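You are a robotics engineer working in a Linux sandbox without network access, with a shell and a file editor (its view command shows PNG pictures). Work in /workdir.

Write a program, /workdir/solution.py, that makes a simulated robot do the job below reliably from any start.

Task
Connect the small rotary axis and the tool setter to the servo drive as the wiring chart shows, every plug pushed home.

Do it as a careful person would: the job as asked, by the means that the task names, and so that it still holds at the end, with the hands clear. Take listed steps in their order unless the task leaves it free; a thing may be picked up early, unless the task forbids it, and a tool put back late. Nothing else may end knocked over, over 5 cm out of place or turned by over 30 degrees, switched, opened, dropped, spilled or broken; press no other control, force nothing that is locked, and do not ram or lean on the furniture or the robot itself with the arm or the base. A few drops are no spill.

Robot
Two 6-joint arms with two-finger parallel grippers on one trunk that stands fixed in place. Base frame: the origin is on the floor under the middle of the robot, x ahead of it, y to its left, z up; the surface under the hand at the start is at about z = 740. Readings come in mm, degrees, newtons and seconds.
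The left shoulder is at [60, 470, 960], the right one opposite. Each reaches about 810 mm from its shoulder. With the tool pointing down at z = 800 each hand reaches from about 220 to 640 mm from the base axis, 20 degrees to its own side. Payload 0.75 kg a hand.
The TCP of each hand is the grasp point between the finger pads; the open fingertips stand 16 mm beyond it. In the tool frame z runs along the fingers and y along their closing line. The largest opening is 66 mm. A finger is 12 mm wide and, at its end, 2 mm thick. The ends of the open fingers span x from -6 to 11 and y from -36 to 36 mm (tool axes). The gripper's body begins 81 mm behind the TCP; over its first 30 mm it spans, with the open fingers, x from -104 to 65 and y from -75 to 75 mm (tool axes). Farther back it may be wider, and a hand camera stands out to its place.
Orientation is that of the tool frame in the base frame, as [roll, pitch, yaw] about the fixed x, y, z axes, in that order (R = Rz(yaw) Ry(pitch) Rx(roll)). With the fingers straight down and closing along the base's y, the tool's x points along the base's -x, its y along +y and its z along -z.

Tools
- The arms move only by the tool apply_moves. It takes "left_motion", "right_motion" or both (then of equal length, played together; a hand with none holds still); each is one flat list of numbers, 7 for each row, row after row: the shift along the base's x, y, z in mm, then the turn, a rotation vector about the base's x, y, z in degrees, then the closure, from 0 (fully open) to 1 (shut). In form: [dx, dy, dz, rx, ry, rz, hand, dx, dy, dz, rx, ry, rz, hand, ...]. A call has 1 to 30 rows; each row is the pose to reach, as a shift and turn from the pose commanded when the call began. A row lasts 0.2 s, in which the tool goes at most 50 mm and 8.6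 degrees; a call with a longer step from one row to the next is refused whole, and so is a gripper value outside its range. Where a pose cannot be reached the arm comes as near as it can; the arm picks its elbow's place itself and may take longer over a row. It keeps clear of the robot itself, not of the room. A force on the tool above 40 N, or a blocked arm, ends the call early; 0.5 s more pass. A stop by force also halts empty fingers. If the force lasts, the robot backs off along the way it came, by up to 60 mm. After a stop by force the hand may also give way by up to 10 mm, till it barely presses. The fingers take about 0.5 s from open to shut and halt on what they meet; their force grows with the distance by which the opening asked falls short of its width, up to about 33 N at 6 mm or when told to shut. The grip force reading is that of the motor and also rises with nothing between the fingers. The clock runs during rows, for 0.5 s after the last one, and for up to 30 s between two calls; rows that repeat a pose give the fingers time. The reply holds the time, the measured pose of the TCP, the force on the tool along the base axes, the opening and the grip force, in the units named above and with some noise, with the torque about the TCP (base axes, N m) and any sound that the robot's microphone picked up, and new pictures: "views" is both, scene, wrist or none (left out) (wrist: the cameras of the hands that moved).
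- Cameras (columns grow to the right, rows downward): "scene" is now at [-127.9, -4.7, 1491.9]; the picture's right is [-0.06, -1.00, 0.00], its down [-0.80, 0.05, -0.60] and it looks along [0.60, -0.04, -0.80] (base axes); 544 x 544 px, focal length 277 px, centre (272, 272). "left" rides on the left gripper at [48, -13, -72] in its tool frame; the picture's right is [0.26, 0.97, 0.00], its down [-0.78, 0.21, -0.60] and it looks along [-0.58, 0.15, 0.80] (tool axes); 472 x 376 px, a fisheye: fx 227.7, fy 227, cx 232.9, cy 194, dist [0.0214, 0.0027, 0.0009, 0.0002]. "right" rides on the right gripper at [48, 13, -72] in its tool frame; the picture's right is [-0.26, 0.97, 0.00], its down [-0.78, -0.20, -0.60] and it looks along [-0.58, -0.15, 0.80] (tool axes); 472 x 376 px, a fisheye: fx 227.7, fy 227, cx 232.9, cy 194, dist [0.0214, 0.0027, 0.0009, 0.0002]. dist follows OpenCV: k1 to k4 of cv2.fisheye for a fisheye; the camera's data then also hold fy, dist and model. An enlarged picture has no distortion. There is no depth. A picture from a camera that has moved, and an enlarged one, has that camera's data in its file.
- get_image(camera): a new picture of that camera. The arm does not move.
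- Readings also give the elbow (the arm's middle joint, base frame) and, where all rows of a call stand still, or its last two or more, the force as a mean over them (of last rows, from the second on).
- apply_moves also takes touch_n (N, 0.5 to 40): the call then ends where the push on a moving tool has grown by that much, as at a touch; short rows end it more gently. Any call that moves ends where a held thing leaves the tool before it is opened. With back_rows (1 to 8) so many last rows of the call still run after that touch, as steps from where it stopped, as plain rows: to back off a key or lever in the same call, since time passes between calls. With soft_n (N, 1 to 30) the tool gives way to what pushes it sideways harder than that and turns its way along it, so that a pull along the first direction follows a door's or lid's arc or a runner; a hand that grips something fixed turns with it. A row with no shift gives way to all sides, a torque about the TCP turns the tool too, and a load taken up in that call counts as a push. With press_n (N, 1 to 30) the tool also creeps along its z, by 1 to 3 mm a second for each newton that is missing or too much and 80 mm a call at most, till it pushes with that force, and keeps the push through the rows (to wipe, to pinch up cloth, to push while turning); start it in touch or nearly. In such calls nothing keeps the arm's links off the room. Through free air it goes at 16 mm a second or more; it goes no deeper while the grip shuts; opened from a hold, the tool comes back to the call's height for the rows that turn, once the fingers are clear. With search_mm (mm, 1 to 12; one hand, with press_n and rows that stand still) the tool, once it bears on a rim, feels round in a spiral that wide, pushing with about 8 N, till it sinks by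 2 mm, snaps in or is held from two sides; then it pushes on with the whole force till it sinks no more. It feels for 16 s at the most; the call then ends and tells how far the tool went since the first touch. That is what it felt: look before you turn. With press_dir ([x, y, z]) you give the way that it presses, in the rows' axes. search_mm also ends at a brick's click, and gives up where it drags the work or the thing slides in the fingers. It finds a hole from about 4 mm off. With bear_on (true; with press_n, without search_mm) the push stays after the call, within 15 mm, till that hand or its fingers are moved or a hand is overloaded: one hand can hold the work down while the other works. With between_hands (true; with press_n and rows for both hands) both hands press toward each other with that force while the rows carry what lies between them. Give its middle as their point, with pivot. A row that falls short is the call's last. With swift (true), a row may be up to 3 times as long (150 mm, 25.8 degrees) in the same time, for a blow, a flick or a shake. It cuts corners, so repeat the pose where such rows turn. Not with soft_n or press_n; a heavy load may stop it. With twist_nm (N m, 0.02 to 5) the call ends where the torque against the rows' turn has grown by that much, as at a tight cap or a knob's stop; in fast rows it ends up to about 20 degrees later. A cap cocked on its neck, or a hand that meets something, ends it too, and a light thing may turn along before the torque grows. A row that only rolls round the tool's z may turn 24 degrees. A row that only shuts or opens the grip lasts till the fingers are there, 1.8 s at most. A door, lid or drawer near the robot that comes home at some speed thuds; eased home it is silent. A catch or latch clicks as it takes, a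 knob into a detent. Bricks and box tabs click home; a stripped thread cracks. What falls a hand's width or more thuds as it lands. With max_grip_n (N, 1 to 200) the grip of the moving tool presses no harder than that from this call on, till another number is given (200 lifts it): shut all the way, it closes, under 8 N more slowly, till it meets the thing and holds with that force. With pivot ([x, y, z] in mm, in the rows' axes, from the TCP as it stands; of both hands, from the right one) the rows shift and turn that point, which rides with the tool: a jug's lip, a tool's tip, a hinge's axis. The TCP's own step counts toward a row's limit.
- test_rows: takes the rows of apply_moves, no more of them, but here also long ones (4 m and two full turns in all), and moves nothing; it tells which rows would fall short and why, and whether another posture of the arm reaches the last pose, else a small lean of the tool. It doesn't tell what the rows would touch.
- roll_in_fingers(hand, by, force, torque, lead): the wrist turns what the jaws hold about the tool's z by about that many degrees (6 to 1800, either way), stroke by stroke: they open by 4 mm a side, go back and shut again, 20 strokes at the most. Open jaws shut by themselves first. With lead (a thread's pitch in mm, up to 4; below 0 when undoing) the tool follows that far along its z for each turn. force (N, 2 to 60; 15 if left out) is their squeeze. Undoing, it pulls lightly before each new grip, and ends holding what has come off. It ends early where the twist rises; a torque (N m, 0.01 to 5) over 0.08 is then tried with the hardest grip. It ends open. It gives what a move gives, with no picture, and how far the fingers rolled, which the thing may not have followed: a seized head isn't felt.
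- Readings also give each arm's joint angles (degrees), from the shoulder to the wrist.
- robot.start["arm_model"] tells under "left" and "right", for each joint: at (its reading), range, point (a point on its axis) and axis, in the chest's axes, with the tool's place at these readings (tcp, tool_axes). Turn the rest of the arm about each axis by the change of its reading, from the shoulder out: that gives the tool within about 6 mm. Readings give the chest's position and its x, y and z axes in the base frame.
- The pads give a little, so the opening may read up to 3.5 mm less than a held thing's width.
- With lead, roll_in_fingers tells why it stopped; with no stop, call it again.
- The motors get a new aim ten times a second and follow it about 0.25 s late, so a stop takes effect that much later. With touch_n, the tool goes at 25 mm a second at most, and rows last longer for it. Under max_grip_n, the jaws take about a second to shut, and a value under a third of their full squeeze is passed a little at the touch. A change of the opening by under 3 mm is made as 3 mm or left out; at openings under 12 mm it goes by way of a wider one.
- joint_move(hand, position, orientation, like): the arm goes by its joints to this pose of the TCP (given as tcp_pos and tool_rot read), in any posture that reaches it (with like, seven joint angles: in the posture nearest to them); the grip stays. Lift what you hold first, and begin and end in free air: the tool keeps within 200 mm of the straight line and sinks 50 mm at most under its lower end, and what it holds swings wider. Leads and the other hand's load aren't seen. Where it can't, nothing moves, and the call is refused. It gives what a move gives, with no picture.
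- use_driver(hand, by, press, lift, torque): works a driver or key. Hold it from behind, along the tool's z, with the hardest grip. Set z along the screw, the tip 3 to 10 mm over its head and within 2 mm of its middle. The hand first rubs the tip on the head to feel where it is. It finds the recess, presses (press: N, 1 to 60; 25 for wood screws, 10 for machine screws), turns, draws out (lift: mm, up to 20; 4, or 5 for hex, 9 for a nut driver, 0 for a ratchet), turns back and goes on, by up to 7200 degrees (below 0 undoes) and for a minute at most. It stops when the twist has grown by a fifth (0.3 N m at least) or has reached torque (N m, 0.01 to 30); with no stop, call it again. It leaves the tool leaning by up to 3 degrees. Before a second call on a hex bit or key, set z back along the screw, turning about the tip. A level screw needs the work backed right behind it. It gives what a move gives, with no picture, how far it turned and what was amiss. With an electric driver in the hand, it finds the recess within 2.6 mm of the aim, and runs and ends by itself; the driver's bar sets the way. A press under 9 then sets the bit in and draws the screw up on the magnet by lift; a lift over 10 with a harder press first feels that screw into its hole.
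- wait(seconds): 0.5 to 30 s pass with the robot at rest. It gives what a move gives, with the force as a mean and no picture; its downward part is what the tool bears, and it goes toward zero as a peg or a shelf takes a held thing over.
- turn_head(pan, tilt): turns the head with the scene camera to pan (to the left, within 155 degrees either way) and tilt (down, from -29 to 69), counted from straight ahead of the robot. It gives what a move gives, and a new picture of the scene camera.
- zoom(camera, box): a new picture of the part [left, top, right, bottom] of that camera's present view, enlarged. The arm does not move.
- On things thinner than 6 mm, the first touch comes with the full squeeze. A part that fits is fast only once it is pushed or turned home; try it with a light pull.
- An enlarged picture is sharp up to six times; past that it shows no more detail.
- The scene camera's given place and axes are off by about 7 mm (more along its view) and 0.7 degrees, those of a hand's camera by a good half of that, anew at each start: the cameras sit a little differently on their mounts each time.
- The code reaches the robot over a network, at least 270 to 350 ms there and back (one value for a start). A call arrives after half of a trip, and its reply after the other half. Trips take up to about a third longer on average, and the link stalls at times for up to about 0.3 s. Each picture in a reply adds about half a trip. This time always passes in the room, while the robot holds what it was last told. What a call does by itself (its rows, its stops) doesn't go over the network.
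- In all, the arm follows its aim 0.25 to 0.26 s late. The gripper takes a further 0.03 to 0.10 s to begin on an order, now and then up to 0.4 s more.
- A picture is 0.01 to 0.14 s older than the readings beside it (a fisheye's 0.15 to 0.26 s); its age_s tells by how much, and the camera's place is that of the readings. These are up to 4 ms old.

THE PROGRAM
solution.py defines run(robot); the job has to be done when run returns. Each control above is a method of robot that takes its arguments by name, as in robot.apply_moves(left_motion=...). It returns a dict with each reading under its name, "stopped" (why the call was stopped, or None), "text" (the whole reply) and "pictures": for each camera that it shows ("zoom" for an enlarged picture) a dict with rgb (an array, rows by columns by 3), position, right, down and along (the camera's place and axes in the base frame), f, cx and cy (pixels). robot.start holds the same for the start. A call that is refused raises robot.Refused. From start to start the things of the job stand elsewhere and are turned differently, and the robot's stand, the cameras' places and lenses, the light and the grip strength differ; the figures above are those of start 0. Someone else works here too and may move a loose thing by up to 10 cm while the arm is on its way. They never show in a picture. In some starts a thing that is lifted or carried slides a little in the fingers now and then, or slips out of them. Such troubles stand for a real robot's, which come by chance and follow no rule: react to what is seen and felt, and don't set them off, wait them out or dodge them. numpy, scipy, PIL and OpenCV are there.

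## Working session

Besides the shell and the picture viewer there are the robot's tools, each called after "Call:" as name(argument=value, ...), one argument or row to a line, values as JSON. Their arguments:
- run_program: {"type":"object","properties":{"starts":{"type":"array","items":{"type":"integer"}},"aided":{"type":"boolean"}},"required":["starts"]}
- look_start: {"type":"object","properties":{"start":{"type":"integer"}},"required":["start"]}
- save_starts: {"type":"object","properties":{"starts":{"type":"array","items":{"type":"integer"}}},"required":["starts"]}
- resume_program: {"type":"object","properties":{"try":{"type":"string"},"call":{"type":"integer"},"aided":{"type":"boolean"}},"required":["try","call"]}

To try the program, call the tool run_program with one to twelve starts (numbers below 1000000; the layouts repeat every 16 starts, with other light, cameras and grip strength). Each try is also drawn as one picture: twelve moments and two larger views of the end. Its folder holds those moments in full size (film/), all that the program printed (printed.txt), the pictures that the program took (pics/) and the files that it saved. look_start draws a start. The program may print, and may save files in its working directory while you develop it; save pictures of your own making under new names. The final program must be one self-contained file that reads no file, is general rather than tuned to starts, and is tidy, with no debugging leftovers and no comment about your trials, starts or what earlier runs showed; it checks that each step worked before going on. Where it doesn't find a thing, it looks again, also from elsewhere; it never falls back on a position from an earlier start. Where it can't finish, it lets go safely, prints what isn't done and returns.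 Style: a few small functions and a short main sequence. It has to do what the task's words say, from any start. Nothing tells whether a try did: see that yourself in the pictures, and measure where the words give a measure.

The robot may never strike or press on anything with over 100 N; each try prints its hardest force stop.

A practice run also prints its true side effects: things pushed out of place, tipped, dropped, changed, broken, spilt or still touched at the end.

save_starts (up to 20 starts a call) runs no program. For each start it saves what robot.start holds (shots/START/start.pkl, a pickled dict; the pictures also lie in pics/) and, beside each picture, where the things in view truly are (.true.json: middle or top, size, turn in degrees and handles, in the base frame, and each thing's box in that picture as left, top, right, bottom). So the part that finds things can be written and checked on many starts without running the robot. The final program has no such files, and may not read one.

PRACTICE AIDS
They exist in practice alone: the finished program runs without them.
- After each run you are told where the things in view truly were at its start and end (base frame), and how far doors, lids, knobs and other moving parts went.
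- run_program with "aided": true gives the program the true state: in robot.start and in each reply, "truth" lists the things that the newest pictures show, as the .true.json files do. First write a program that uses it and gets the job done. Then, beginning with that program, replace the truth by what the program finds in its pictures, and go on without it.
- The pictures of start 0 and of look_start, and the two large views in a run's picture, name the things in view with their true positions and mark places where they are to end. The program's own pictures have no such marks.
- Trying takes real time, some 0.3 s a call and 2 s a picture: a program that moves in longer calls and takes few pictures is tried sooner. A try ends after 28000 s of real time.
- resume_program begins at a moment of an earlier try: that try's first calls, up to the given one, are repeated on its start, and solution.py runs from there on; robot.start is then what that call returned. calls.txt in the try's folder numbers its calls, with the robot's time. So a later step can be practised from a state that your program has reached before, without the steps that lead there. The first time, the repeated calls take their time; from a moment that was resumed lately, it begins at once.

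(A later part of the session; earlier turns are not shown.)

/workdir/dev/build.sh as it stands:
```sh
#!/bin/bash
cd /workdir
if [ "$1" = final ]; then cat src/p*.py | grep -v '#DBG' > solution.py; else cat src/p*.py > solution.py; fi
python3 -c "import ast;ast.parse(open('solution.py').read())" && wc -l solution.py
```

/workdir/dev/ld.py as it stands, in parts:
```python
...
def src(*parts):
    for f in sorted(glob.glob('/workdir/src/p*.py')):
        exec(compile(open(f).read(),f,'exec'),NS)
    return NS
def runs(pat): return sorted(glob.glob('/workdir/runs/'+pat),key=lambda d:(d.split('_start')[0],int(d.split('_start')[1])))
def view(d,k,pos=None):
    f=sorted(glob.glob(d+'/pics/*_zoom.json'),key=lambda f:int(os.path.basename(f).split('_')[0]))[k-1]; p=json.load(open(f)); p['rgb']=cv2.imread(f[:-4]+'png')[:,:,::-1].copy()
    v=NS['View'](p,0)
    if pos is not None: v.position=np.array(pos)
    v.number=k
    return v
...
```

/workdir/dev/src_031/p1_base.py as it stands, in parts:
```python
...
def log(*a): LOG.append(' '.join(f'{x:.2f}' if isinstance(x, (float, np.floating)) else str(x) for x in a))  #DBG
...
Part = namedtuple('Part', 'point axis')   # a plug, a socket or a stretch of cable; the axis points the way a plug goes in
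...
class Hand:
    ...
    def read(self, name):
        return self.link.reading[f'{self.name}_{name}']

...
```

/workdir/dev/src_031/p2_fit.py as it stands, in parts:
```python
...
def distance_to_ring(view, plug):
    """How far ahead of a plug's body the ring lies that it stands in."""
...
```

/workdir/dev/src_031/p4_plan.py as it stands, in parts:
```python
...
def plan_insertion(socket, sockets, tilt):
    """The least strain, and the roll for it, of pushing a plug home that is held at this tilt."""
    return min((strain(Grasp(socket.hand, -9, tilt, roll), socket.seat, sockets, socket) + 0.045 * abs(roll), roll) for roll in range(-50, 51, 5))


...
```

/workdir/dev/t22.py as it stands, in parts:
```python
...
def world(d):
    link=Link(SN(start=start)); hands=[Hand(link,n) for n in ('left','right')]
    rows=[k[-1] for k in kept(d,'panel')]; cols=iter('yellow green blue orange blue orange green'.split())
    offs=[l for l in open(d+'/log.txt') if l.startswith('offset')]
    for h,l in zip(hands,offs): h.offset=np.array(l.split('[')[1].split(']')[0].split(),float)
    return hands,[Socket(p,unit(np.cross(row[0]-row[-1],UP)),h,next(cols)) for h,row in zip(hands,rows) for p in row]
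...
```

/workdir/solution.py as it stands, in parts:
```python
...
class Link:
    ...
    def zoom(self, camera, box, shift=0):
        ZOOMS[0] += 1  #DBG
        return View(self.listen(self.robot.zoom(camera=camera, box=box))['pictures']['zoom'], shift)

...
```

```bash
cd /workdir; cat > dev/t39.py <<'E'
import sys,glob,re,numpy as np
for d in sorted(sum([glob.glob('/workdir/runs/'+p) for p in sys.argv[1:]],[])):
    try: L=open(d+'/log.txt').read().split('\n')
    except: continue
    for i,l in enumerate(L):
        if l.startswith('PUSH') and int(l.split()[6])>0:
            j=i-1; seq=[]
            while 'final miss' not in L[j]: j-=1
            for k in range(j,i):
                if L[k].startswith('  push'):
                    pin=float(L[k].split('[')[1].split(']')[0].split()[0])
                    m=[x for x in L[j:k] if ' t: ' in x][-1]; F=float(m.split('F [')[1].split(']')[0].split()[0])
                    seq.append(f'{pin:.1f}/{-F:.0f}'+('*' if re.search('snap|click',m) else ''))
            nxt=[x for x in L[i+1:i+12] if x.startswith('INSPECT')]
            after=[x[x.find('gap'):][15:] for x in L[i+1:i+6] if re.search('snap|click',x)]
            if nxt: print(d[-11:],*l.split()[1:3],l.split()[4],seq[0],'..',*seq[-6:],nxt[0].split()[-1],after or '')
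E
python3 dev/t39.py '02[6-9]*' '03*' | cut -c1-190; grep -h -o "sound.*" runs/031*/log.txt | sort | uniq -c | sort -rn | head; grep -h "snap\|click" runs/031*/log.txt | grep -v ^PUSH | sed 's/.*gap [0-9.]* [0-9.]* //' | sed 's/\[.*\]//' | sort | uniq -c | sort -rn | head
```

```text
026_start32 orange right True 3.5/1 .. 3.1/12 3.4/15 4.0/16 4.4/19 4.6/19 8.3/14* 11.00 
026_start32 orange left True 10.2/2 .. 10.2/2 10.4/3 10.5/9 11.6/15* 11.25 
026_start32 green right True 7.4/3 .. 7.6/6 7.2/8 7.6/9 7.6/11 7.7/12 9.6/12* 10.75 
026_start34 blue right True 8.5/3 .. 8.4/4 8.5/6 8.5/7 8.5/8 8.6/11 9.3/13* 12.25 
026_start36 orange left True 6.8/3 .. 6.4/4 6.6/3 6.7/5 6.6/9 7.0/15 8.7/18* 11.00 
026_start37 blue left True 5.0/2 .. 4.7/9 5.0/12 5.0/14 5.0/17 5.7/20 9.4/13* 11.00 
026_start38 orange right True 7.0/2 .. 6.7/4 6.7/6 6.8/8 6.6/11 6.9/13 7.9/13* 11.00 
026_start38 orange left True 5.7/3 .. 5.1/4 5.1/7 5.3/12 5.3/13 5.9/18 9.4/12* 11.50 
026_start41 yellow left True 7.5/3 .. 7.8/2 7.6/1 7.5/2 7.5/3 7.7/4 7.6/5* 12.50 
026_start41 orange right True 8.3/2 .. 8.4/5 8.2/6 8.1/8 8.6/11 8.5/13 10.3/13* 11.25 
026_start43 blue right True 4.7/15 .. 4.7/15 4.8/16 5.4/17 6.4/18 9.7/19* 11.00 
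026_start43 green right True 9.8/2 .. 9.7/2 10.0/5 9.9/7 9.7/9 10.0/10 10.4/14* 11.75 
026_start44 blue right True 8.1/2 .. 8.1/2 8.0/2 7.9/4 8.0/10 8.0/11 9.2/14* 11.25 
026_start45 orange left True 5.0/2 .. 4.6/8 4.8/14 5.1/16 5.1/17 7.3/14 8.9/19* 11.00 
026_start45 blue right True 7.8/2 .. 7.5/6 7.6/8 7.7/11 7.9/11 8.5/13 9.9/13* 11.25 
026_start46 orange left True 6.5/5 .. 6.0/8 6.0/10 6.1/15 6.7/17 7.1/19 11.1/17* 11.25 
026_start47 orange left True 6.2/13 .. 6.2/13 6.3/17 6.5/17 6.8/18 10.7/14* 11.25 
027_start32 orange left True 5.2/4 .. 5.4/12 5.5/13 5.9/21 7.4/30 7.8/30 11.9/24* 11.75 
027_start32 blue left True 8.0/4 .. 8.1/9 8.2/12 8.2/12 8.1/16 8.4/21 11.0/13* 11.75 
027_start32 green left True 5.6/2 .. 5.4/10 5.5/13 5.6/15 6.2/20 6.8/23 9.8/16* 11.50 
027_start39 orange left True 6.0/2 .. 6.0/11 5.8/15 6.3/16 6.7/19 8.2/14 10.1/14* 11.75 
027_start39 blue left True 4.3/3 .. 4.3/6 4.5/9 4.8/14 4.9/17 5.4/19 8.9/12* 12.25 
027_start39 green left True 3.7/2 .. 3.3/8 3.6/11 3.7/15 4.3/18 5.1/22 8.3/20* 11.25 
027_start45 yellow left True 3.8/4 .. 4.1/24 4.4/26 4.7/28 5.1/28 5.8/28 8.8/18* 11.25 
027_start45 orange right True 7.5/-1 .. 7.5/2 7.3/4 7.4/6 7.5/8 7.6/10 8.4/12* 11.75 
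027_start45 blue right True 8.1/-4 .. 8.1/-0 8.5/3 8.4/6 8.5/7 8.6/10 9.3/11* 11.50 
027_start45 blue left False 4.9/2 .. 10.2/19 10.3/21 10.2/23 10.3/26 10.4/28 10.4/29 11.50 
027_start47 blue left True 4.3/3 .. 4.9/15 5.2/16 5.7/17 6.1/20 8.3/17 9.9/20* 11.25 
030_start48 yellow left True 5.2/2 .. 5.1/13 5.5/14 5.7/15 6.1/18 6.3/19 9.6/14* 11.00 
030_start48 blue right True 9.3/1 .. 9.3/1 9.3/3 9.1/4 9.1/8 9.5/12 10.2/12* 11.50 
030_start48 blue left True 4.5/3 .. 4.7/17 5.3/23 6.5/27 6.8/28 8.9/24 10.5/25* 11.75 
030_start48 green right True 10.0/2 .. 10.0/2 10.0/3 10.0/4 9.8/8 10.0/11 10.2/11* 10.75 
030_start50 orange left True 6.8/1 .. 7.0/10 6.9/13 7.4/13 7.4/16 9.5/9 10.6/11* 11.50 
030_start50 blue right True 7.5/1 .. 7.4/3 7.1/4 7.2/7 7.3/9 7.5/13 9.0/12* 10.75 
030_start50 blue left True 8.6/1 .. 8.6/1 8.7/2 8.7/5 8.8/6 9.2/10 10.5/10* 10.75 
030_start50 green left True 9.0/2 .. 9.0/3 9.0/1 9.1/3 9.1/4 9.1/7 9.3/8* 12.50 
030_start53 orange right True 7.1/1 .. 7.1/5 7.1/6 7.2/10 7.3/11 7.4/13 8.9/13* 10.75 
030_start53 green right False 8.7/1 .. 10.6/18 10.7/20 10.7/23 10.6/24 10.6/26 10.5/26 12.75 
030_start53 green left True 7.7/-1 .. 7.4/6 7.7/6 7.7/8 8.1/11 8.1/12 8.3/12* 12.25 
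030_start55 blue left True 5.1/4 .. 5.0/6 5.4/10 5.1/12 5.7/16 6.4/20 10.0/19* 11.75 
030_start58 yellow left False 4.0/2 .. 9.3/14 9.6/20 9.7/24 9.9/26 9.8/29 10.2/27 11.50 
030_start59 blue right True 8.0/-0 .. 8.0/-0 8.1/1 8.3/8 8.2/11 8.2/13 9.6/14* 11.50 
030_start61 orange right True 8.1/2 .. 7.9/4 8.0/3 8.1/6 7.9/7 7.9/9 8.2/12* 11.50 
030_start61 orange left True 3.5/12 .. 5.2/20 5.3/23 5.8/26 6.0/28 6.2/28 7.0/22* 10.25 
030_start61 blue right True 5.2/2 .. 5.0/10 4.9/13 5.1/14 5.4/16 6.0/18 9.2/14* 11.00 
030_start61 green left True 7.5/2 .. 7.5/2 7.7/2 7.7/6 7.7/7 7.7/8 7.9/11* 11.75 
031_start49 yellow left True 4.7/1 .. 5.3/15 5.4/17 5.7/19 5.9/20 7.5/18 9.6/19* 10.50 
031_start49 green right True 5.8/2 .. 5.8/11 5.8/12 6.2/14 6.3/16 6.7/18 10.0/12* 11.25 
031_start49 orange right True 6.3/12 .. 6.3/12 6.3/15 7.9/11 9.3/12* 11.00 
031_start52 blue left True 8.4/-0 .. 8.4/-0 8.4/0 8.4/3 8.4/5 8.4/8* 12.50 
031_start53 yellow left True 7.6/2 .. 7.5/2 7.6/5 7.7/8 7.5/10 7.7/12 8.2/13* 11.75 
031_start53 orange left True 3.7/3 .. 3.7/8 3.6/12 3.8/12 3.8/16 3.9/20 6.9/14* 11.50 
031_start54 blue right True 4.9/3 .. 4.5/11 4.5/14 4.8/16 4.5/17 5.2/20 8.3/13* 11.00 
031_start54 blue left True 3.6/2 .. 3.6/10 3.6/12 4.2/14 4.7/17 5.6/21 8.9/18* 11.00 
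031_start54 orange right True 7.3/7 .. 7.1/5 7.3/7 6.9/8 6.9/11 7.1/13 8.2/14* 10.75 
031_start55 blue left False 7.0/2 .. 7.5/20 8.6/20 9.1/25 9.2/27 9.5/29 9.5/23 13.25 
031_start55 green left True 5.5/1 .. 5.1/12 5.5/13 5.9/16 6.1/17 8.8/12 10.8/15* 11.00 
031_start56 blue left True 6.7/2 .. 6.9/12 7.0/14 7.1/15 7.4/17 7.2/20 10.5/13* 11.25 
031_start56 orange left False 6.0/1 .. 10.7/14 10.8/19 11.2/24 11.4/24 11.1/25 11.4/28 11.75 
031_start57 blue left True 4.2/3 .. 4.1/8 3.9/12 4.0/14 4.6/16 6.2/20 8.8/14* 11.00 
031_start57 orange right True 8.1/2 .. 8.0/3 8.0/4 7.9/6 8.3/10 8.4/13 9.6/12* 10.25 
031_start58 green left True 8.9/4 .. 8.9/4 9.0/3 9.1/4 9.2/6 9.3/8 9.4/10* 12.50 
031_start58 orange right True 4.9/1 .. 4.7/10 4.7/12 4.9/16 5.2/17 6.1/20 9.3/14* 11.75 
031_start60 yellow left True 7.3/1 .. 7.4/-0 7.5/4 7.5/7 7.6/9 7.6/11 7.8/11* 10.75 
031_start60 blue right False 6.7/1 .. 8.7/18 8.8/21 9.0/24 9.4/28 9.4/27 9.4/29 11.25 
031_start62 orange right True 9.9/1 .. 10.5/6 10.5/8 10.8/12 11.0/12 11.4/11 13.1/12* 11.25 
031_start62 orange left True 6.7/0 .. 6.9/5 6.6/8 7.0/12 7.1/16 7.5/20 10.9/14* 11.75 
031_start62 blue right True 6.4/4 .. 7.2/13 7.8/14 8.1/16 8.3/19 8.8/22 12.6/15* 11.00 
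031_start62 green right True 8.3/4 .. 8.7/6 9.0/6 9.2/10 9.6/11 10.1/12 11.2/12* 10.75 
     35 the left tool went since the first touch:  heard: snap stopped in row 1 (left hand): it sank and bears again, or is held from two sides; the comm
     27 the right tool went since the first touch:  heard: snap stopped in row 1 (right hand): it sank and bears again, or is held from two sides; the com
     20 heard: snap
```

```bash
cd /workdir; ls shots | head -3; python3 -c "
import json,glob
f=sorted(glob.glob('shots/*/pics/*scene*.true.json')+glob.glob('shots/*/*scene*.true.json'))[0]; print(f); print(open(f).read()[:900])"; grep -n "" runs/031_start55/calls.txt | awk '$2>478 && $2<494'; grep -B14 "^PUSH blue left" runs/031_start52/log.txt | grep -v fit_ | cut -c1-170; ls runs/031_start55/pics | tail -3
```

```text
0
1
10
shots/0/pics/000_scene.true.json
{"time_s": 0.0, "things": [{"name": "orange lead", "centre": [417.0, -2.0, 744.0], "corners": [[367.0, 206.0, 748.0], [473.0, -206.0, 748.0], [473.0, -206.0, 748.0], [367.0, 206.0, 748.0]], "top_z": 748.0, "box": [197, 259, 319, 293]}, {"name": "orange plug", "centre": [360.0, 233.0, 748.0], "size": [17.0, 17.0, 57.0], "yaw": 15.0, "tilt": 90, "foot_top_z": [738.0, 759.0], "box": [178, 291, 198, 299]}, {"name": "orange plug", "centre": [477.0, -235.0, 748.0], "size": [17.0, 17.0, 57.0], "yaw": 8.0, "tilt": 90, "foot_top_z": [738.0, 759.0], "box": [319, 255, 335, 262]}, {"name": "green lead", "centre": [337.0, -83.0, 743.0], "corners": [[325.0, 130.0, 748.0], [350.0, -297.0, 748.0], [350.0, -297.0, 748.0], [325.0, 130.0, 748.0]], "top_z": 748.0, "box": [221, 287, 353, 303]}, {"name": "green plug", "centre": [323.0, 159.0, 748.0], "size": [17.0, 17.0, 57.0], "yaw": 3.0, "tilt": 90, "foot_t
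279:279 479.8 s apply_moves
280:280 480.1 s zoom
281:281 482.0 s apply_moves
282:282 482.4 s zoom
283:283 484.2 s apply_moves
284:284 485.4 s apply_moves
285:285 486.5 s apply_moves
286:286 488.0 s apply_moves
287:287 488.4 s zoom
288:288 492.9 s apply_moves
289:289 493.3 s zoom
290:290 493.8 s zoom
  push 0 pin [ 8.4 -1.1  0.6] e [ 0.6 -0.4] lever 29.84
    l t: 346.2 by [2.  1.9 0.3] [0. 0. 0.] p [534.7 137.1 799.1] F [-0.1 -0.6  3.4] gap 15.00 32.80
  push 1 pin [ 8.4 -1.   0.6] e [ 0.5 -0.4] lever 29.91
    l t: 348.3 by [2.  1.8 0.3] [0. 0. 0.] p [534.8 137.3 799.1] F [-3.4  0.6  2.9] gap 15.00 32.50
  push 2 pin [ 8.4 -1.   0.7] e [ 0.4 -0.4] lever 29.80
    l t: 350.4 by [2.  1.7 0.3] [0. 0. 0.] p [534.8 137.4 799.2] F [-4.9  0.3  3.6] gap 15.00 32.90
  push 3 pin [ 8.4 -1.1  0.8] e [ 0.3 -0.5] lever 29.87
    l t: 352.4 by [2.  1.6 0.2] [0. 0. 0.] p [534.9 137.4 799.2] F [-8.2  1.8  3.5] gap 15.00 32.90 heard: snap
  push 4 pin [ 8.4 -1.1  0.6] e [ 0.3 -0.5] lever 29.80
PUSH blue left clicked True steps 4 travel 15.01 most 8.20 pin [ 8.4 -1.1  0.6] lever 29.80
571_zoom.png
572_zoom.json
572_zoom.png
```

```bash
cd /workdir; cat > dev/pull.py <<'E'
import numpy as np
def run(robot):
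    r=robot.start
    name='left' if r['left_finger_gap']<20 and r['left_tcp_pos'][2]<815 else 'right'
    sh=np.array([60,470 if name=='left' else -470,960.])
    def lead(F):
        arm=np.array(r[name+'_tcp_pos'])-sh; arm[2]=0; u=arm/np.linalg.norm(arm); o=F@u
        return o*(0.4*u+np.array([0,0,.3]))+2*(np.linalg.norm(arm)/650)**2*(F-o*u)
    for k in range(11):
        z=robot.zoom(camera=name,box=[103,0,363,260])
        T=[(t['name'],t['centre']) for t in z.get('truth',{}).get('things',[]) if 'plug' in t['name'] and np.linalg.norm(np.array(t['centre'])-r[name+'_tcp_pos'])<35] if isinstance(z.get('truth'),dict) else [(t['name'],t['centre']) for t in z.get('truth',[]) if 'plug' in t['name'] and np.linalg.norm(np.array(t['centre'])-r[name+'_tcp_pos'])<35]
        print(k,r[name+'_tcp_pos'],r[name+'_ft_force'],r[name+'_finger_gap'],T,[l for l in r['text'].split('\n') if 'heard' in l or 'stopped' in l])
        r=robot.apply_moves(**{name+'_motion':[*lead(np.array([-2.5,0,0])),0,0,0,1]})
E
cp dev/pull.py solution.py; grep -B2 -A6 "^PUSH blue right clicked False" runs/031_start60/log.txt | cut -c1-150;  grep -A5 "^PUSH blue left" runs/031_start52/log.txt | cut -c1-150
```

```text
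  fit_plug #70 blue [487.1 -45.9 788.2] -0.45 -3.16 score 0.85 share 0.69 
  push 13 pin [9.4 2.6 1. ] e [ 0.2 -0.2] lever 30.80
PUSH blue right clicked False steps 13 travel 15.25 most 28.80 pin [9.4 2.6 1. ] lever 30.80
    r t: 248.9 by [-14.1   4.5  -5. ] [0. 0. 0.] p [478.6 -45.4 796.5] F [-14.9  -4.1  14. ] gap 15.20 32.00
    r t: 249.9 by [-7.8  3.2 -2.4] [0. 0. 0.] p [478.3 -46.  795.9] F [-6.1 -0.2 10.7] gap 15.20 32.20
    r t: 252.2 by [0. 0. 0.] [0. 0. 0.] p [477.9 -46.3 796. ] F [-1.8 -1.7 -0.6] gap 29.20 0.00
    r t: 253.6 by [-19.1  -0.5  61.6] [0. 0. 0.] p [465.4 -53.5 837.9] F [ 3.8  4.6 -0.4] gap 29.20 0.10
  fit_plug #71 blue [484.2 -48.5 787.3] 1.05 -1.84 score 0.93 share 0.87 
INSPECT blue right True 11.25
PUSH blue left clicked True steps 4 travel 15.01 most 8.20 pin [ 8.4 -1.1  0.6] lever 29.80
    l t: 354.5 by [-3.3 -1.5 -1.4] [0. 0. 0.] p [535.  137.4 799.3] F [-3.7 -1.7  3.3] gap 15.00 32.80
    l t: 355.7 by [0. 0. 0.] [0. 0. 0.] p [538.2 141.5 799.8] F [-1.8  2.3  0. ] gap 29.00 0.00
    l t: 357.2 by [-20.5  -1.5  61. ] [0. 0. 0.] p [521.3 141.  847. ] F [ 3.4 -3.7 -1. ] gap 29.00 0.20
  fit_plug #76 blue [541.3 138.3 789.8] -0.31 -3.07 score 0.90 share 0.88 
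INSPECT blue left True 12.50
```

Call:
resume_program(
  try="031_start55",
  call=284,
  aided=true,
)

```text
start 55: the program ran to its end; ended at 504 s after 22 calls; force stops 0; side effects: cb blue a is still touched; picture: runs/032_start55/film.png
truly, at the start (base frame, mm): orange lead middle [250.0, -103.0, 743.0]; orange plug middle [240.0, 139.0, 748.0], turned 2.0 degrees; orange plug middle [260.0, -345.0, 748.0], turned 2.0 degrees; green lead middle [451.0, -101.0, 743.0]; green plug middle [471.0, 141.0, 748.0], turned -5.0 degrees; green plug middle [430.0, -343.0, 748.0], turned -5.0 degrees; blue lead middle [352.0, -70.0, 743.0]; blue plug middle [316.0, 170.0, 748.0], turned 8.0 degrees; blue plug middle [388.0, -310.0, 748.0], turned 8.0 degrees; yellow lead middle [449.0, 120.0, 744.0]; yellow plug middle [433.0, -47.0, 748.0], turned -1.0 degrees; wiring chart middle [727.0, -32.0, 873.0], turned -93.0 degrees; stepped top jaw middle [343.0, 445.0, 760.0], turned 3.0 degrees
truly, at the end (base frame, mm): orange lead middle [364.0, -174.0, 763.0]; orange plug middle [487.0, -70.0, 788.0], turned -93.0 degrees; orange plug middle [487.0, -260.0, 789.0], turned 83.0 degrees; green lead middle [443.0, -156.0, 744.0]; green plug middle [404.0, 44.0, 749.0], turned -12.0 degrees; green plug middle [444.0, -384.0, 749.0], turned -3.0 degrees; blue lead middle [366.0, -130.0, 759.0]; blue plug middle [486.0, -18.0, 786.0], turned -83.0 degrees; blue plug middle [487.0, -206.0, 788.0], turned 86.0 degrees; yellow lead middle [435.0, 173.0, 754.0]; yellow plug middle [487.0, 91.0, 789.0], turned 85.0 degrees; wiring chart middle [727.0, -32.0, 873.0], turned -93.0 degrees; rest pad middle [377.0, -727.0, 761.0], turned -90.0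 degrees; locating pin middle [423.0, -727.0, 769.0], turned -90.0 degrees; heel post middle [377.0, -769.0, 771.0], turned -90.0 degrees
0 [489.0, -14.8, 801.6] [-4.4, -1.2, 9.8] 15.6 [('blue plug', [486.0, -18.0, 786.0])] []
1 [488.8, -14.8, 801.6] [-1.0, -0.7, 7.0] 15.6 [('blue plug', [486.0, -18.0, 786.0])] []
2 [488.8, -14.9, 801.6] [0.3, -1.6, 7.5] 15.6 [('blue plug', [486.0, -18.0, 786.0])] []
3 [488.6, -14.9, 801.6] [2.6, -2.8, 7.4] 15.6 [('blue plug', [486.0, -18.0, 786.0])] []
4 [488.5, -15.0, 801.7] [2.1, -0.6, 6.7] 15.6 [('blue plug', [486.0, -18.0, 786.0])] []
5 [488.4, -15.1, 801.8] [5.2, -3.3, 6.9] 15.6 [('blue plug', [486.0, -18.0, 786.0])] []
6 [488.2, -15.2, 801.8] [7.9, -2.9, 7.1] 15.6 [('blue plug', [486.0, -18.0, 786.0])] []
7 [488.1, -15.2, 801.9] [9.4, -4.2, 6.4] 15.6 [('blue plug', [486.0, -18.0, 786.0])] []
8 [488.0, -15.4, 801.9] [10.4, -1.7, 4.9] 15.6 [('blue plug', [486.0, -18.0, 786.0])] []
9 [487.9, -15.5, 801.9] [11.9, -2.0, 5.0] 15.6 [('blue plug', [486.0, -18.0, 786.0])] []
10 [487.7, -15.6, 801.8] [14.8, -2.8, 6.1] 15.6 [('blue plug', [486.0, -18.0, 786.0])] []
```

```bash
cd /workdir; dev/build.sh; cat dev/ld.py; cat > dev/t40.py <<'E'
import sys,glob,re; sys.path.insert(0,'/workdir/dev')
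from ld import *; globals().update(src())
from multiprocessing import Pool
def one(d):
    L=open(d+'/log.txt').read().split('\n'); K={k[1]:k for k in pickle.load(open(d+'/out.pkl','rb')) if k[0]=='plug'}; out=[]
    for i,l in enumerate(L):
        if l.startswith('PUSH'):
            j=i; ns=[]
            while 'final miss' not in L[j]:
                if 'fit_plug' in L[j]: ns.insert(0,int(L[j].split()[1][1:]))
                j-=1
            nxt=[x for x in L[i+1:i+12] if x.startswith('INSPECT')]
            ds=[distance_to_ring(view(d,n,K[n][2]),Part(*K[n][6])) for n in ns[:1]+ns[-3:]]
            out.append((d[-11:],*l.split()[1:3],l.split()[4],len(ns),ds,float(nxt[0].split()[-1]) if nxt and 'None' not in nxt[0] else np.nan))
    return out
R=sum(Pool(2).map(one,sorted(sum([glob.glob('/workdir/runs/'+p) for p in sys.argv[1:]],[]))),[])
for r in R:
    if r[3]=='False' or not abs(r[5][-1]-r[6])<0.8 or r[6]>12.2: print(*r[:5],*r[5],'|',r[6])
a=np.array([(r[5][-1],r[6]) for r in R if r[3]=='True']); print(len(a),np.nanpercentile(a,[1,5,25,50,75,95,99],axis=0).T)
E
python3 dev/t40.py '027*' '030*' '031*'
```

```text
1226 solution.py
import sys,glob,json,pickle,cv2,numpy as np,os
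sys.path.insert(0,'/workdir')
NS={}
def src(*parts):
    for f in sorted(glob.glob('/workdir/src/p*.py')):
        exec(compile(open(f).read(),f,'exec'),NS)
    return NS
def runs(pat): return sorted(glob.glob('/workdir/runs/'+pat),key=lambda d:(d.split('_start')[0],int(d.split('_start')[1])))
def view(d,k,pos=None):
    f=sorted(glob.glob(d+'/pics/*_zoom.json'),key=lambda f:int(os.path.basename(f).split('_')[0]))[k-1]; p=json.load(open(f)); p['rgb']=cv2.imread(f[:-4]+'png')[:,:,::-1].copy()
    v=NS['View'](p,0)
    if pos is not None: v.position=np.array(pos)
    v.number=k
    return v
def kept(d,*names):
    for name,k,pos,*a in pickle.load(open(d+'/out.pkl','rb')):
        if not names or name in names: yield (name,view(d,k,pos),*a)
def draw(v,cs=(),size=400,text=''):
    k=size/len(v.rgb); im=cv2.resize((255*(v.rgb[:,:,::-1]/255)**0.8).astype('u1'),None,fx=k,fy=k,interpolation=cv2.INTER_AREA if k<1 else cv2.INTER_CUBIC)
    for c in cs:
        for q in (v.project(c) if np.shape(c)[-1]==3 else c): cv2.circle(im,tuple(((np.array(q)+.5)*k-.5).round().astype(int)),1,(0,0,255),-1)
    cv2.putText(im,text,(4,16),0,0.55,(0,0,255),2); return im
def sheet(ims,cols,name='a'):
    ims=list(ims)
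    while len(ims)%cols: ims.append(np.zeros_like(ims[0]))
    cv2.imwrite(f'/workdir/dev/{name}.png',np.vstack([np.hstack(ims[i:i+cols]) for i in range(0,len(ims),cols)]))
027_start32 orange left True 15 18.0 13.25 13.25 10.0 | 11.75
027_start32 blue right True 1 12.0 12.0 | 12.25
027_start39 blue right True 1 13.0 13.0 | 12.5
027_start39 blue left True 8 14.75 14.25 13.75 11.25 | 12.25
027_start39 green left True 11 16.5 14.75 13.75 10.25 | 11.25
027_start45 yellow left False 26 13.5 15.25 15.25 15.25 | nan
027_start45 blue left False 19 14.75 10.5 10.5 10.5 | 11.5
027_start45 yellow left True 1 10.75 10.75 | 11.75
030_start48 orange left False 1 14.5 14.5 | nan
030_start48 blue left False 1 17.25 17.25 | nan
030_start48 blue left True 16 16.0 13.25 11.25 10.0 | 11.75
030_start50 yellow left False 1 12.0 12.0 | nan
030_start50 orange right True 1 13.0 13.0 | 11.5
030_start50 blue right True 8 14.0 13.5 13.25 11.75 | 10.75
030_start50 green left True 7 11.5 12.5 11.75 11.75 | 12.5
030_start52 blue right True 1 11.5 11.5 | 10.5
030_start52 blue left True 1 9.5 9.5 | 11.25
030_start53 yellow left True 1 11.0 11.0 | 14.25
030_start53 green right False 15 11.75 11.5 11.25 11.5 | 12.75
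030_start53 green left True 1 11.25 11.25 | 12.5
030_start53 green left True 9 12.25 12.5 12.5 12.0 | 12.25
030_start55 orange left True 1 10.25 10.25 | 11.5
030_start55 blue left True 12 17.25 14.75 13.75 10.5 | 11.75
030_start55 green right False 26 12.75 14.0 14.0 14.0 | nan
030_start57 green right True 1 11.75 11.75 | 12.25
030_start58 yellow left False 24 16.5 10.5 10.5 10.75 | 11.5
030_start58 blue left True 1 10.5 10.5 | 11.5
030_start59 orange right True 1 12.75 12.75 | 11.25
030_start61 orange right True 10 13.75 13.75 13.5 13.0 | 11.5
030_start63 orange left True 1 12.0 12.0 | 11.0
030_start63 blue right True 1 11.75 11.75 | 10.75
030_start63 blue left True 1 12.25 12.25 | 11.0
030_start63 green right True 1 11.5 11.5 | 10.5
031_start49 blue left False 1 16.25 16.25 | nan
031_start49 orange right True 4 15.75 15.5 12.5 12.0 | 11.0
031_start51 blue right True 1 9.75 9.75 | 11.0
031_start51 orange right True 1 9.75 9.75 | 11.0
031_start52 yellow left False 1 20.75 20.75 | nan
031_start52 blue left True 5 11.25 11.25 11.25 11.25 | 12.5
031_start53 blue right True 1 12.75 12.75 | 12.75
031_start53 green left True 1 11.75 11.75 | 12.25
031_start53 orange right True 1 12.25 12.25 | 12.25
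031_start54 blue right True 12 16.75 15.5 15.5 12.5 | 11.0
031_start54 orange right True 8 13.75 13.25 13.25 13.0 | 10.75
031_start55 blue left False 13 15.75 13.25 13.5 13.5 | 13.25
031_start55 green right True 1 10.0 10.0 | 11.0
031_start55 green left False 26 16.0 16.75 16.75 16.75 | nan
031_start56 blue right True 1 11.5 11.5 | 10.5
031_start56 green right False 3 17.0 17.0 16.75 15.5 | nan
031_start56 green right False 12 16.75 16.5 16.75 15.25 | nan
031_start56 green right False 4 20.0 20.5 20.0 19.75 | nan
031_start56 orange left False 14 15.5 11.75 11.75 11.75 | 11.75
031_start58 yellow left True 1 11.25 11.25 | 12.5
031_start58 green left True 6 11.25 11.5 11.25 11.5 | 12.5
031_start60 blue right False 14 13.0 11.0 11.0 11.5 | 11.25
031_start62 orange left True 8 14.5 14.0 14.0 10.75 | 11.75
031_start62 green right True 13 14.5 13.25 12.75 11.75 | 10.75
031_start63 green left True 1 11.5 11.5 | 10.5
176 [[ 9.7 10.  10.5 11.  11.5 12.5 13. ]
 [10.2 10.5 10.8 11.  11.5 12.2 12.6]]
```

```bash
cd /workdir; cat dev/t22.py | head -30; cat > dev/t41.py <<'E'
import sys; sys.path.insert(0,'/workdir/dev')
from t22 import *
for r in ('031_start55','031_start49','031_start52'):
    d=runs(r)[0]; hands,S=world(d)
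    for k in range(7):
        for j,s in enumerate(S): s.filled=j!=k
        print(r,k,[(t,*np.round(plan_insertion(S[k],S,t),1).tolist()) for t in (0,4,8,13,19,25,32,40)])
E
python3 dev/t41.py; grep -B75 -A12 "^PUSH green left clicked False" runs/031_start55/log.txt | grep -v "fit_" | cut -c1-150 | awk 'NR%4<2 || NR>44'
```

```text
import sys,time; sys.path.insert(0,'/workdir/dev')
from ld import *; globals().update(src())
from types import SimpleNamespace as SN
start=pickle.load(open('shots/0/start.pkl','rb'))
def world(d):
    link=Link(SN(start=start)); hands=[Hand(link,n) for n in ('left','right')]
    rows=[k[-1] for k in kept(d,'panel')]; cols=iter('yellow green blue orange blue orange green'.split())
    offs=[l for l in open(d+'/log.txt') if l.startswith('offset')]
    for h,l in zip(hands,offs): h.offset=np.array(l.split('[')[1].split(']')[0].split(),float)
    return hands,[Socket(p,unit(np.cross(row[0]-row[-1],UP)),h,next(cols)) for h,row in zip(hands,rows) for p in row]
if __name__=='__main__':
  for d in runs('02[56]*'):
    hands,S=world(d); s=S[3]
    print(d[-2:],s.point[:2],hands[0].offset,end='  ')
    for tilt in (13,20,28,35):
        c,roll=plan_insertion(s,S,tilt); g=Grasp(s.hand,-9,tilt,roll); p,a=g.pose(s.seat)
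        print(f't{tilt}: {c:.1f} r{roll} arm {arm_strain(s.hand,p,a):.1f} reach {length(p-s.hand.offset-200*a[:,2]-s.hand.shoulder):.0f}',end=' | ')
    print()
031_start55 0 [(0, 12.3, -5.0), (4, 7.7, 0.0), (8, 4.2, 0.0), (13, 0.7, 0.0), (19, 0.4, 0.0), (25, 0.2, 0.0), (32, 0.0, 0.0), (40, 0.0, 0.0)]
031_start55 1 [(0, 20.6, -15.0), (4, 11.9, -10.0), (8, 6.5, -10.0), (13, 1.6, -10.0), (19, 1.1, -5.0), (25, 0.9, 0.0), (32, 0.7, 0.0), (40, 0.4, 0.0)]
031_start55 2 [(0, 32.1, -40.0), (4, 24.7, -35.0), (8, 14.4, -20.0), (13, 4.7, -20.0), (19, 1.8, -20.0), (25, 1.6, -15.0), (32, 1.4, -10.0), (40, 1.2, -5.0)]
031_start55 3 [(0, 39.7, -45.0), (4, 28.4, -45.0), (8, 21.6, -45.0), (13, 12.3, -40.0), (19, 6.5, -30.0), (25, 4.7, -30.0), (32, 2.6, -30.0), (40, 2.1, -25.0)]
031_start55 4 [(0, 10.3, 0.0), (4, 5.5, 0.0), (8, 3.3, 0.0), (13, 0.0, 0.0), (19, 0.0, 0.0), (25, 0.0, 0.0), (32, 0.0, 0.0), (40, 0.0, 0.0)]
031_start55 5 [(0, 10.1, 0.0), (4, 5.5, 0.0), (8, 3.3, 0.0), (13, 0.0, 0.0), (19, 0.0, 0.0), (25, 0.0, 0.0), (32, 0.0, 0.0), (40, 0.0, 0.0)]
031_start55 6 [(0, 4.1, 40.0), (4, 1.9, 35.0), (8, 1.6, 35.0), (13, 0.0, 0.0), (19, 0.0, 0.0), (25, 0.0, 0.0), (32, 0.0, 0.0), (40, 0.0, 0.0)]
031_start49 0 [(0, 10.1, 0.0), (4, 5.5, 0.0), (8, 3.3, 0.0), (13, 0.0, 0.0), (19, 0.0, 0.0), (25, 0.0, 0.0), (32, 0.0, 0.0), (40, 0.0, 0.0)]
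031_start49 1 [(0, 10.4, 0.0), (4, 5.6, 0.0), (8, 3.3, 0.0), (13, 0.0, 0.0), (19, 0.0, 0.0), (25, 0.0, 0.0), (32, 0.0, 0.0), (40, 0.0, 0.0)]
031_start49 2 [(0, 10.9, -5.0), (4, 6.2, 0.0), (8, 3.7, 0.0), (13, 0.2, 0.0), (19, 0.0, 0.0), (25, 0.0, 0.0), (32, 0.0, 0.0), (40, 0.0, 0.0)]
031_start49 3 [(0, 13.8, -5.0), (4, 8.2, -10.0), (8, 4.7, -10.0), (13, 0.9, -5.0), (19, 0.7, -15.0), (25, 0.5, -10.0), (32, 0.3, 0.0), (40, 0.1, 0.0)]
031_start49 4 [(0, 10.5, 5.0), (4, 5.7, 0.0), (8, 3.3, 0.0), (13, 0.0, 0.0), (19, 0.0, 0.0), (25, 0.0, 0.0), (32, 0.0, 0.0), (40, 0.0, 0.0)]
031_start49 5 [(0, 10.2, 0.0), (4, 5.6, 0.0), (8, 3.3, 0.0), (13, 0.0, 0.0), (19, 0.0, 0.0), (25, 0.0, 0.0), (32, 0.0, 0.0), (40, 0.0, 0.0)]
031_start49 6 [(0, 4.1, 40.0), (4, 1.8, 35.0), (8, 1.6, 35.0), (13, 0.0, 0.0), (19, 0.0, 0.0), (25, 0.0, 0.0), (32, 0.0, 0.0), (40, 0.0, 0.0)]
031_start52 0 [(0, 10.6, 0.0), (4, 5.8, 0.0), (8, 3.3, 0.0), (13, 0.0, 0.0), (19, 0.0, 0.0), (25, 0.0, 0.0), (32, 0.0, 0.0), (40, 0.0, 0.0)]
031_start52 1 [(0, 11.2, 0.0), (4, 6.3, 0.0), (8, 3.7, 0.0), (13, 0.2, 0.0), (19, 0.0, 0.0), (25, 0.0, 0.0), (32, 0.0, 0.0), (40, 0.0, 0.0)]
031_start52 2 [(0, 13.6, -5.0), (4, 8.1, -5.0), (8, 4.2, 0.0), (13, 0.7, 0.0), (19, 0.4, 0.0), (25, 0.2, 0.0), (32, 0.0, 0.0), (40, 0.0, 0.0)]
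031_start52 3 [(0, 21.7, -15.0), (4, 12.2, -10.0), (8, 6.5, -10.0), (13, 1.6, -10.0), (19, 1.1, -5.0), (25, 0.8, 0.0), (32, 0.5, 0.0), (40, 0.2, 0.0)]
031_start52 4 [(0, 30.2, 15.0), (4, 17.9, 15.0), (8, 10.0, 15.0), (13, 2.7, 15.0), (19, 1.4, 10.0), (25, 1.1, 5.0), (32, 0.9, 0.0), (40, 0.6, 0.0)]
031_start52 5 [(0, 16.6, 10.0), (4, 8.7, 10.0), (8, 4.9, 10.0), (13, 1.0, 0.0), (19, 0.7, 0.0), (25, 0.5, 0.0), (32, 0.2, 0.0), (40, 0.0, 0.0)]
031_start52 6 [(0, 4.1, 40.0), (4, 1.8, 35.0), (8, 1.6, 35.0), (13, 0.4, 0.0), (19, 0.1, 0.0), (25, 0.0, 0.0), (32, 0.0, 0.0), (40, 0.0, 0.0)]
  push 1 pin [ 6.4  0.1 -0.1] e [1.5 0.8] lever 29.91
    l t: 619.8 by [2.7 2.8 1.1] [0. 0. 0.] p [485.7  36.7 797.1] F [-3.9 -2.4  0.2] gap 15.30 32.30
  push 3 pin [ 6.   0.2 -0.3] e [1.3 0.6] lever 29.78
    l t: 624.1 by [2.7 2.6 1. ] [0. 0. 0.] p [485.4  37.  797.4] F [-7.2 -2.5 -3. ] gap 15.30 33.00
  push 5 pin [ 5.3  0.2 -0.2] e [1.  0.3] lever 29.46
    l t: 628.5 by [2.7 2.3 0.6] [0. 0. 0.] p [484.7  37.9 798.2] F [-11.3  -1.2  -5.1] gap 15.30 33.30
  push 7 pin [ 4.7  0.4 -0.5] e [ 0.5 -0.5] lever 29.77
    l t: 632.9 by [ 2.7  1.9 -0.7] [0. 0. 0.] p [484.9  38.2 799.1] F [-17.8   1.2  -5.5] gap 15.30 32.70
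  push 9 pin [ 4.9  0.6 -0.9] e [ 0.3 -1.6] lever 30.06
    l t: 637.5 by [ 2.7  2.  -1. ] [0. 0. 0.] p [485.   38.1 799.2] F [-22.9   2.7  -1.9] gap 15.30 32.90
  push 11 pin [ 4.6  0.5 -1.3] e [ 0.4 -2. ] lever 29.81
    l t: 642.2 by [-1.7 -0.6 -2.1] [0. 0. 0.] p [485.1  37.9 799.3] F [-26.9   4.1   3.2] gap 15.30 32.40
  push 13 pin [ 5.1  0.4 -1.4] e [ 0.6 -2.2] lever 30.29
    l t: 646.6 by [ 2.7  2.2 -1.2] [0. 0. 0.] p [485.3  37.9 799.2] F [-25.7   1.3   8. ] gap 15.30 33.40
  push 15 pin [ 5.3  0.4 -1.4] e [ 0.7 -2.2] lever 30.24
    l t: 651.3 by [-0.7  0.  -2. ] [0. 0. 0.] p [485.3  37.7 799.2] F [-26.1  -0.8  14.3] gap 15.30 33.30
  push 17 pin [ 5.4  0.4 -1.5] e [ 0.8 -2.3] lever 30.44
    l t: 656.3 by [ 2.7  2.3 -1.2] [0. 0. 0.] p [485.3  37.6 799.3] F [-33.8   6.1  10.2] gap 15.30 33.90
  push 19 pin [ 5.2  0.4 -1.4] e [ 0.8 -2.3] lever 30.16
    l t: 661.2 by [ 2.1  2.  -1.4] [0. 0. 0.] p [485.5  37.5 799.3] F [-29.2   1.8  17. ] gap 15.30 32.60
  push 21 pin [ 5.7  0.3 -1.4] e [ 1.  -2.4] lever 30.42
    l t: 665.8 by [-0.4  0.6 -2. ] [0. 0. 0.] p [485.7  37.5 799.2] F [-25.5  -1.7  21.2] gap 15.30 32.40
  push 23 pin [ 5.9  0.3 -1.2] e [ 1.1 -2.3] lever 30.33
    l t: 668.0 by [ 1.7  1.9 -1.5] [0. 0. 0.] p [485.7  37.5 799.2] F [-28.6   0.4  20.3] gap 15.30 32.90
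  push 24 pin [ 5.8  0.2 -1.2] e [ 1.1 -2.2] lever 30.27
    l t: 670.3 by [-1.7 -0.2 -2.1] [0. 0. 0.] p [485.7  37.5 799. ] F [-26.9  -0.5  22.4] gap 15.30 33.00
  push 25 pin [ 6.   0.4 -1.2] e [ 1.1 -2.1] lever 30.43
    l t: 672.7 by [ 0.2  0.9 -1.6] [0. 0. 0.] p [485.7  37.6 799. ] F [-26.   -1.   23.8] gap 15.30 32.70
PUSH green left clicked False steps 25 travel 13.51 most 33.80 pin [ 6.   0.4 -1.2] lever 30.43
    l t: 673.8 by [-17.3 -11.1  -3.2] [0. 0. 0.] p [485.7  37.7 798. ] F [-15.5  -4.2  19.5] gap 15.30 33.00
    l t: 674.9 by [-11.7  -8.9  -1.4] [0. 0. 0.] p [485.5  37.7 795.4] F [-5.9 -5.  16.3] gap 15.30 32.80
    l t: 676.4 by [-25.    0.3  -0. ] [0. 0. 0.] p [467.5  54.8 768. ] F [ 5.2 -6.4  3.3] gap 15.30 33.30
    l t: 679.0 by [-50.    0.6  50. ] [0. 0. 0.] p [418.1  59.1 809.2] F [ 3.2 -3.7 -2.9] gap 15.30 32.60
SETBACK the green plug has moved too far in the fingers
    l t: 682.1 by [-40.9   0.5  -0. ] [0. 0. 0.] p [377.8  58.8 812.3] F [ 3.5 -3.5 -2.7] gap 15.30 32.90
    l t: 683.4 by [ 1.9  0.1 -9.5] [-0.3  8.7  0. ] p [379.2  55.6 821.3] F [-3.   3.3  0. ] gap 15.30 33.00
    l t: 684.6 by [  0.4   5.6 -40.6] [1.3 1.8 0.1] p [379.   61.5 782.5] F [0.  0.5 0.3] gap 15.30 32.30
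    l t: 685.7 by [ 0.6 -1.2 -9.8] [ 0.  -0.3 -0.2] p [379.   61.6 772.4] F [-1.2  1.5  0.8] gap 15.30 32.90
    l t: 688.2 by [  0.7  -4.1 -23.5] [-0.1 -0.5 -0.1] p [384.   56.7 757.1] F [-2.8  4.7 11.1] gap 15.30 32.80
    l t: 690.3 by [0. 0. 0.] [0. 0. 0.] p [384.3  56.6 757.2] F [-1.4  1.4  1. ] gap 29.20 0.10
```

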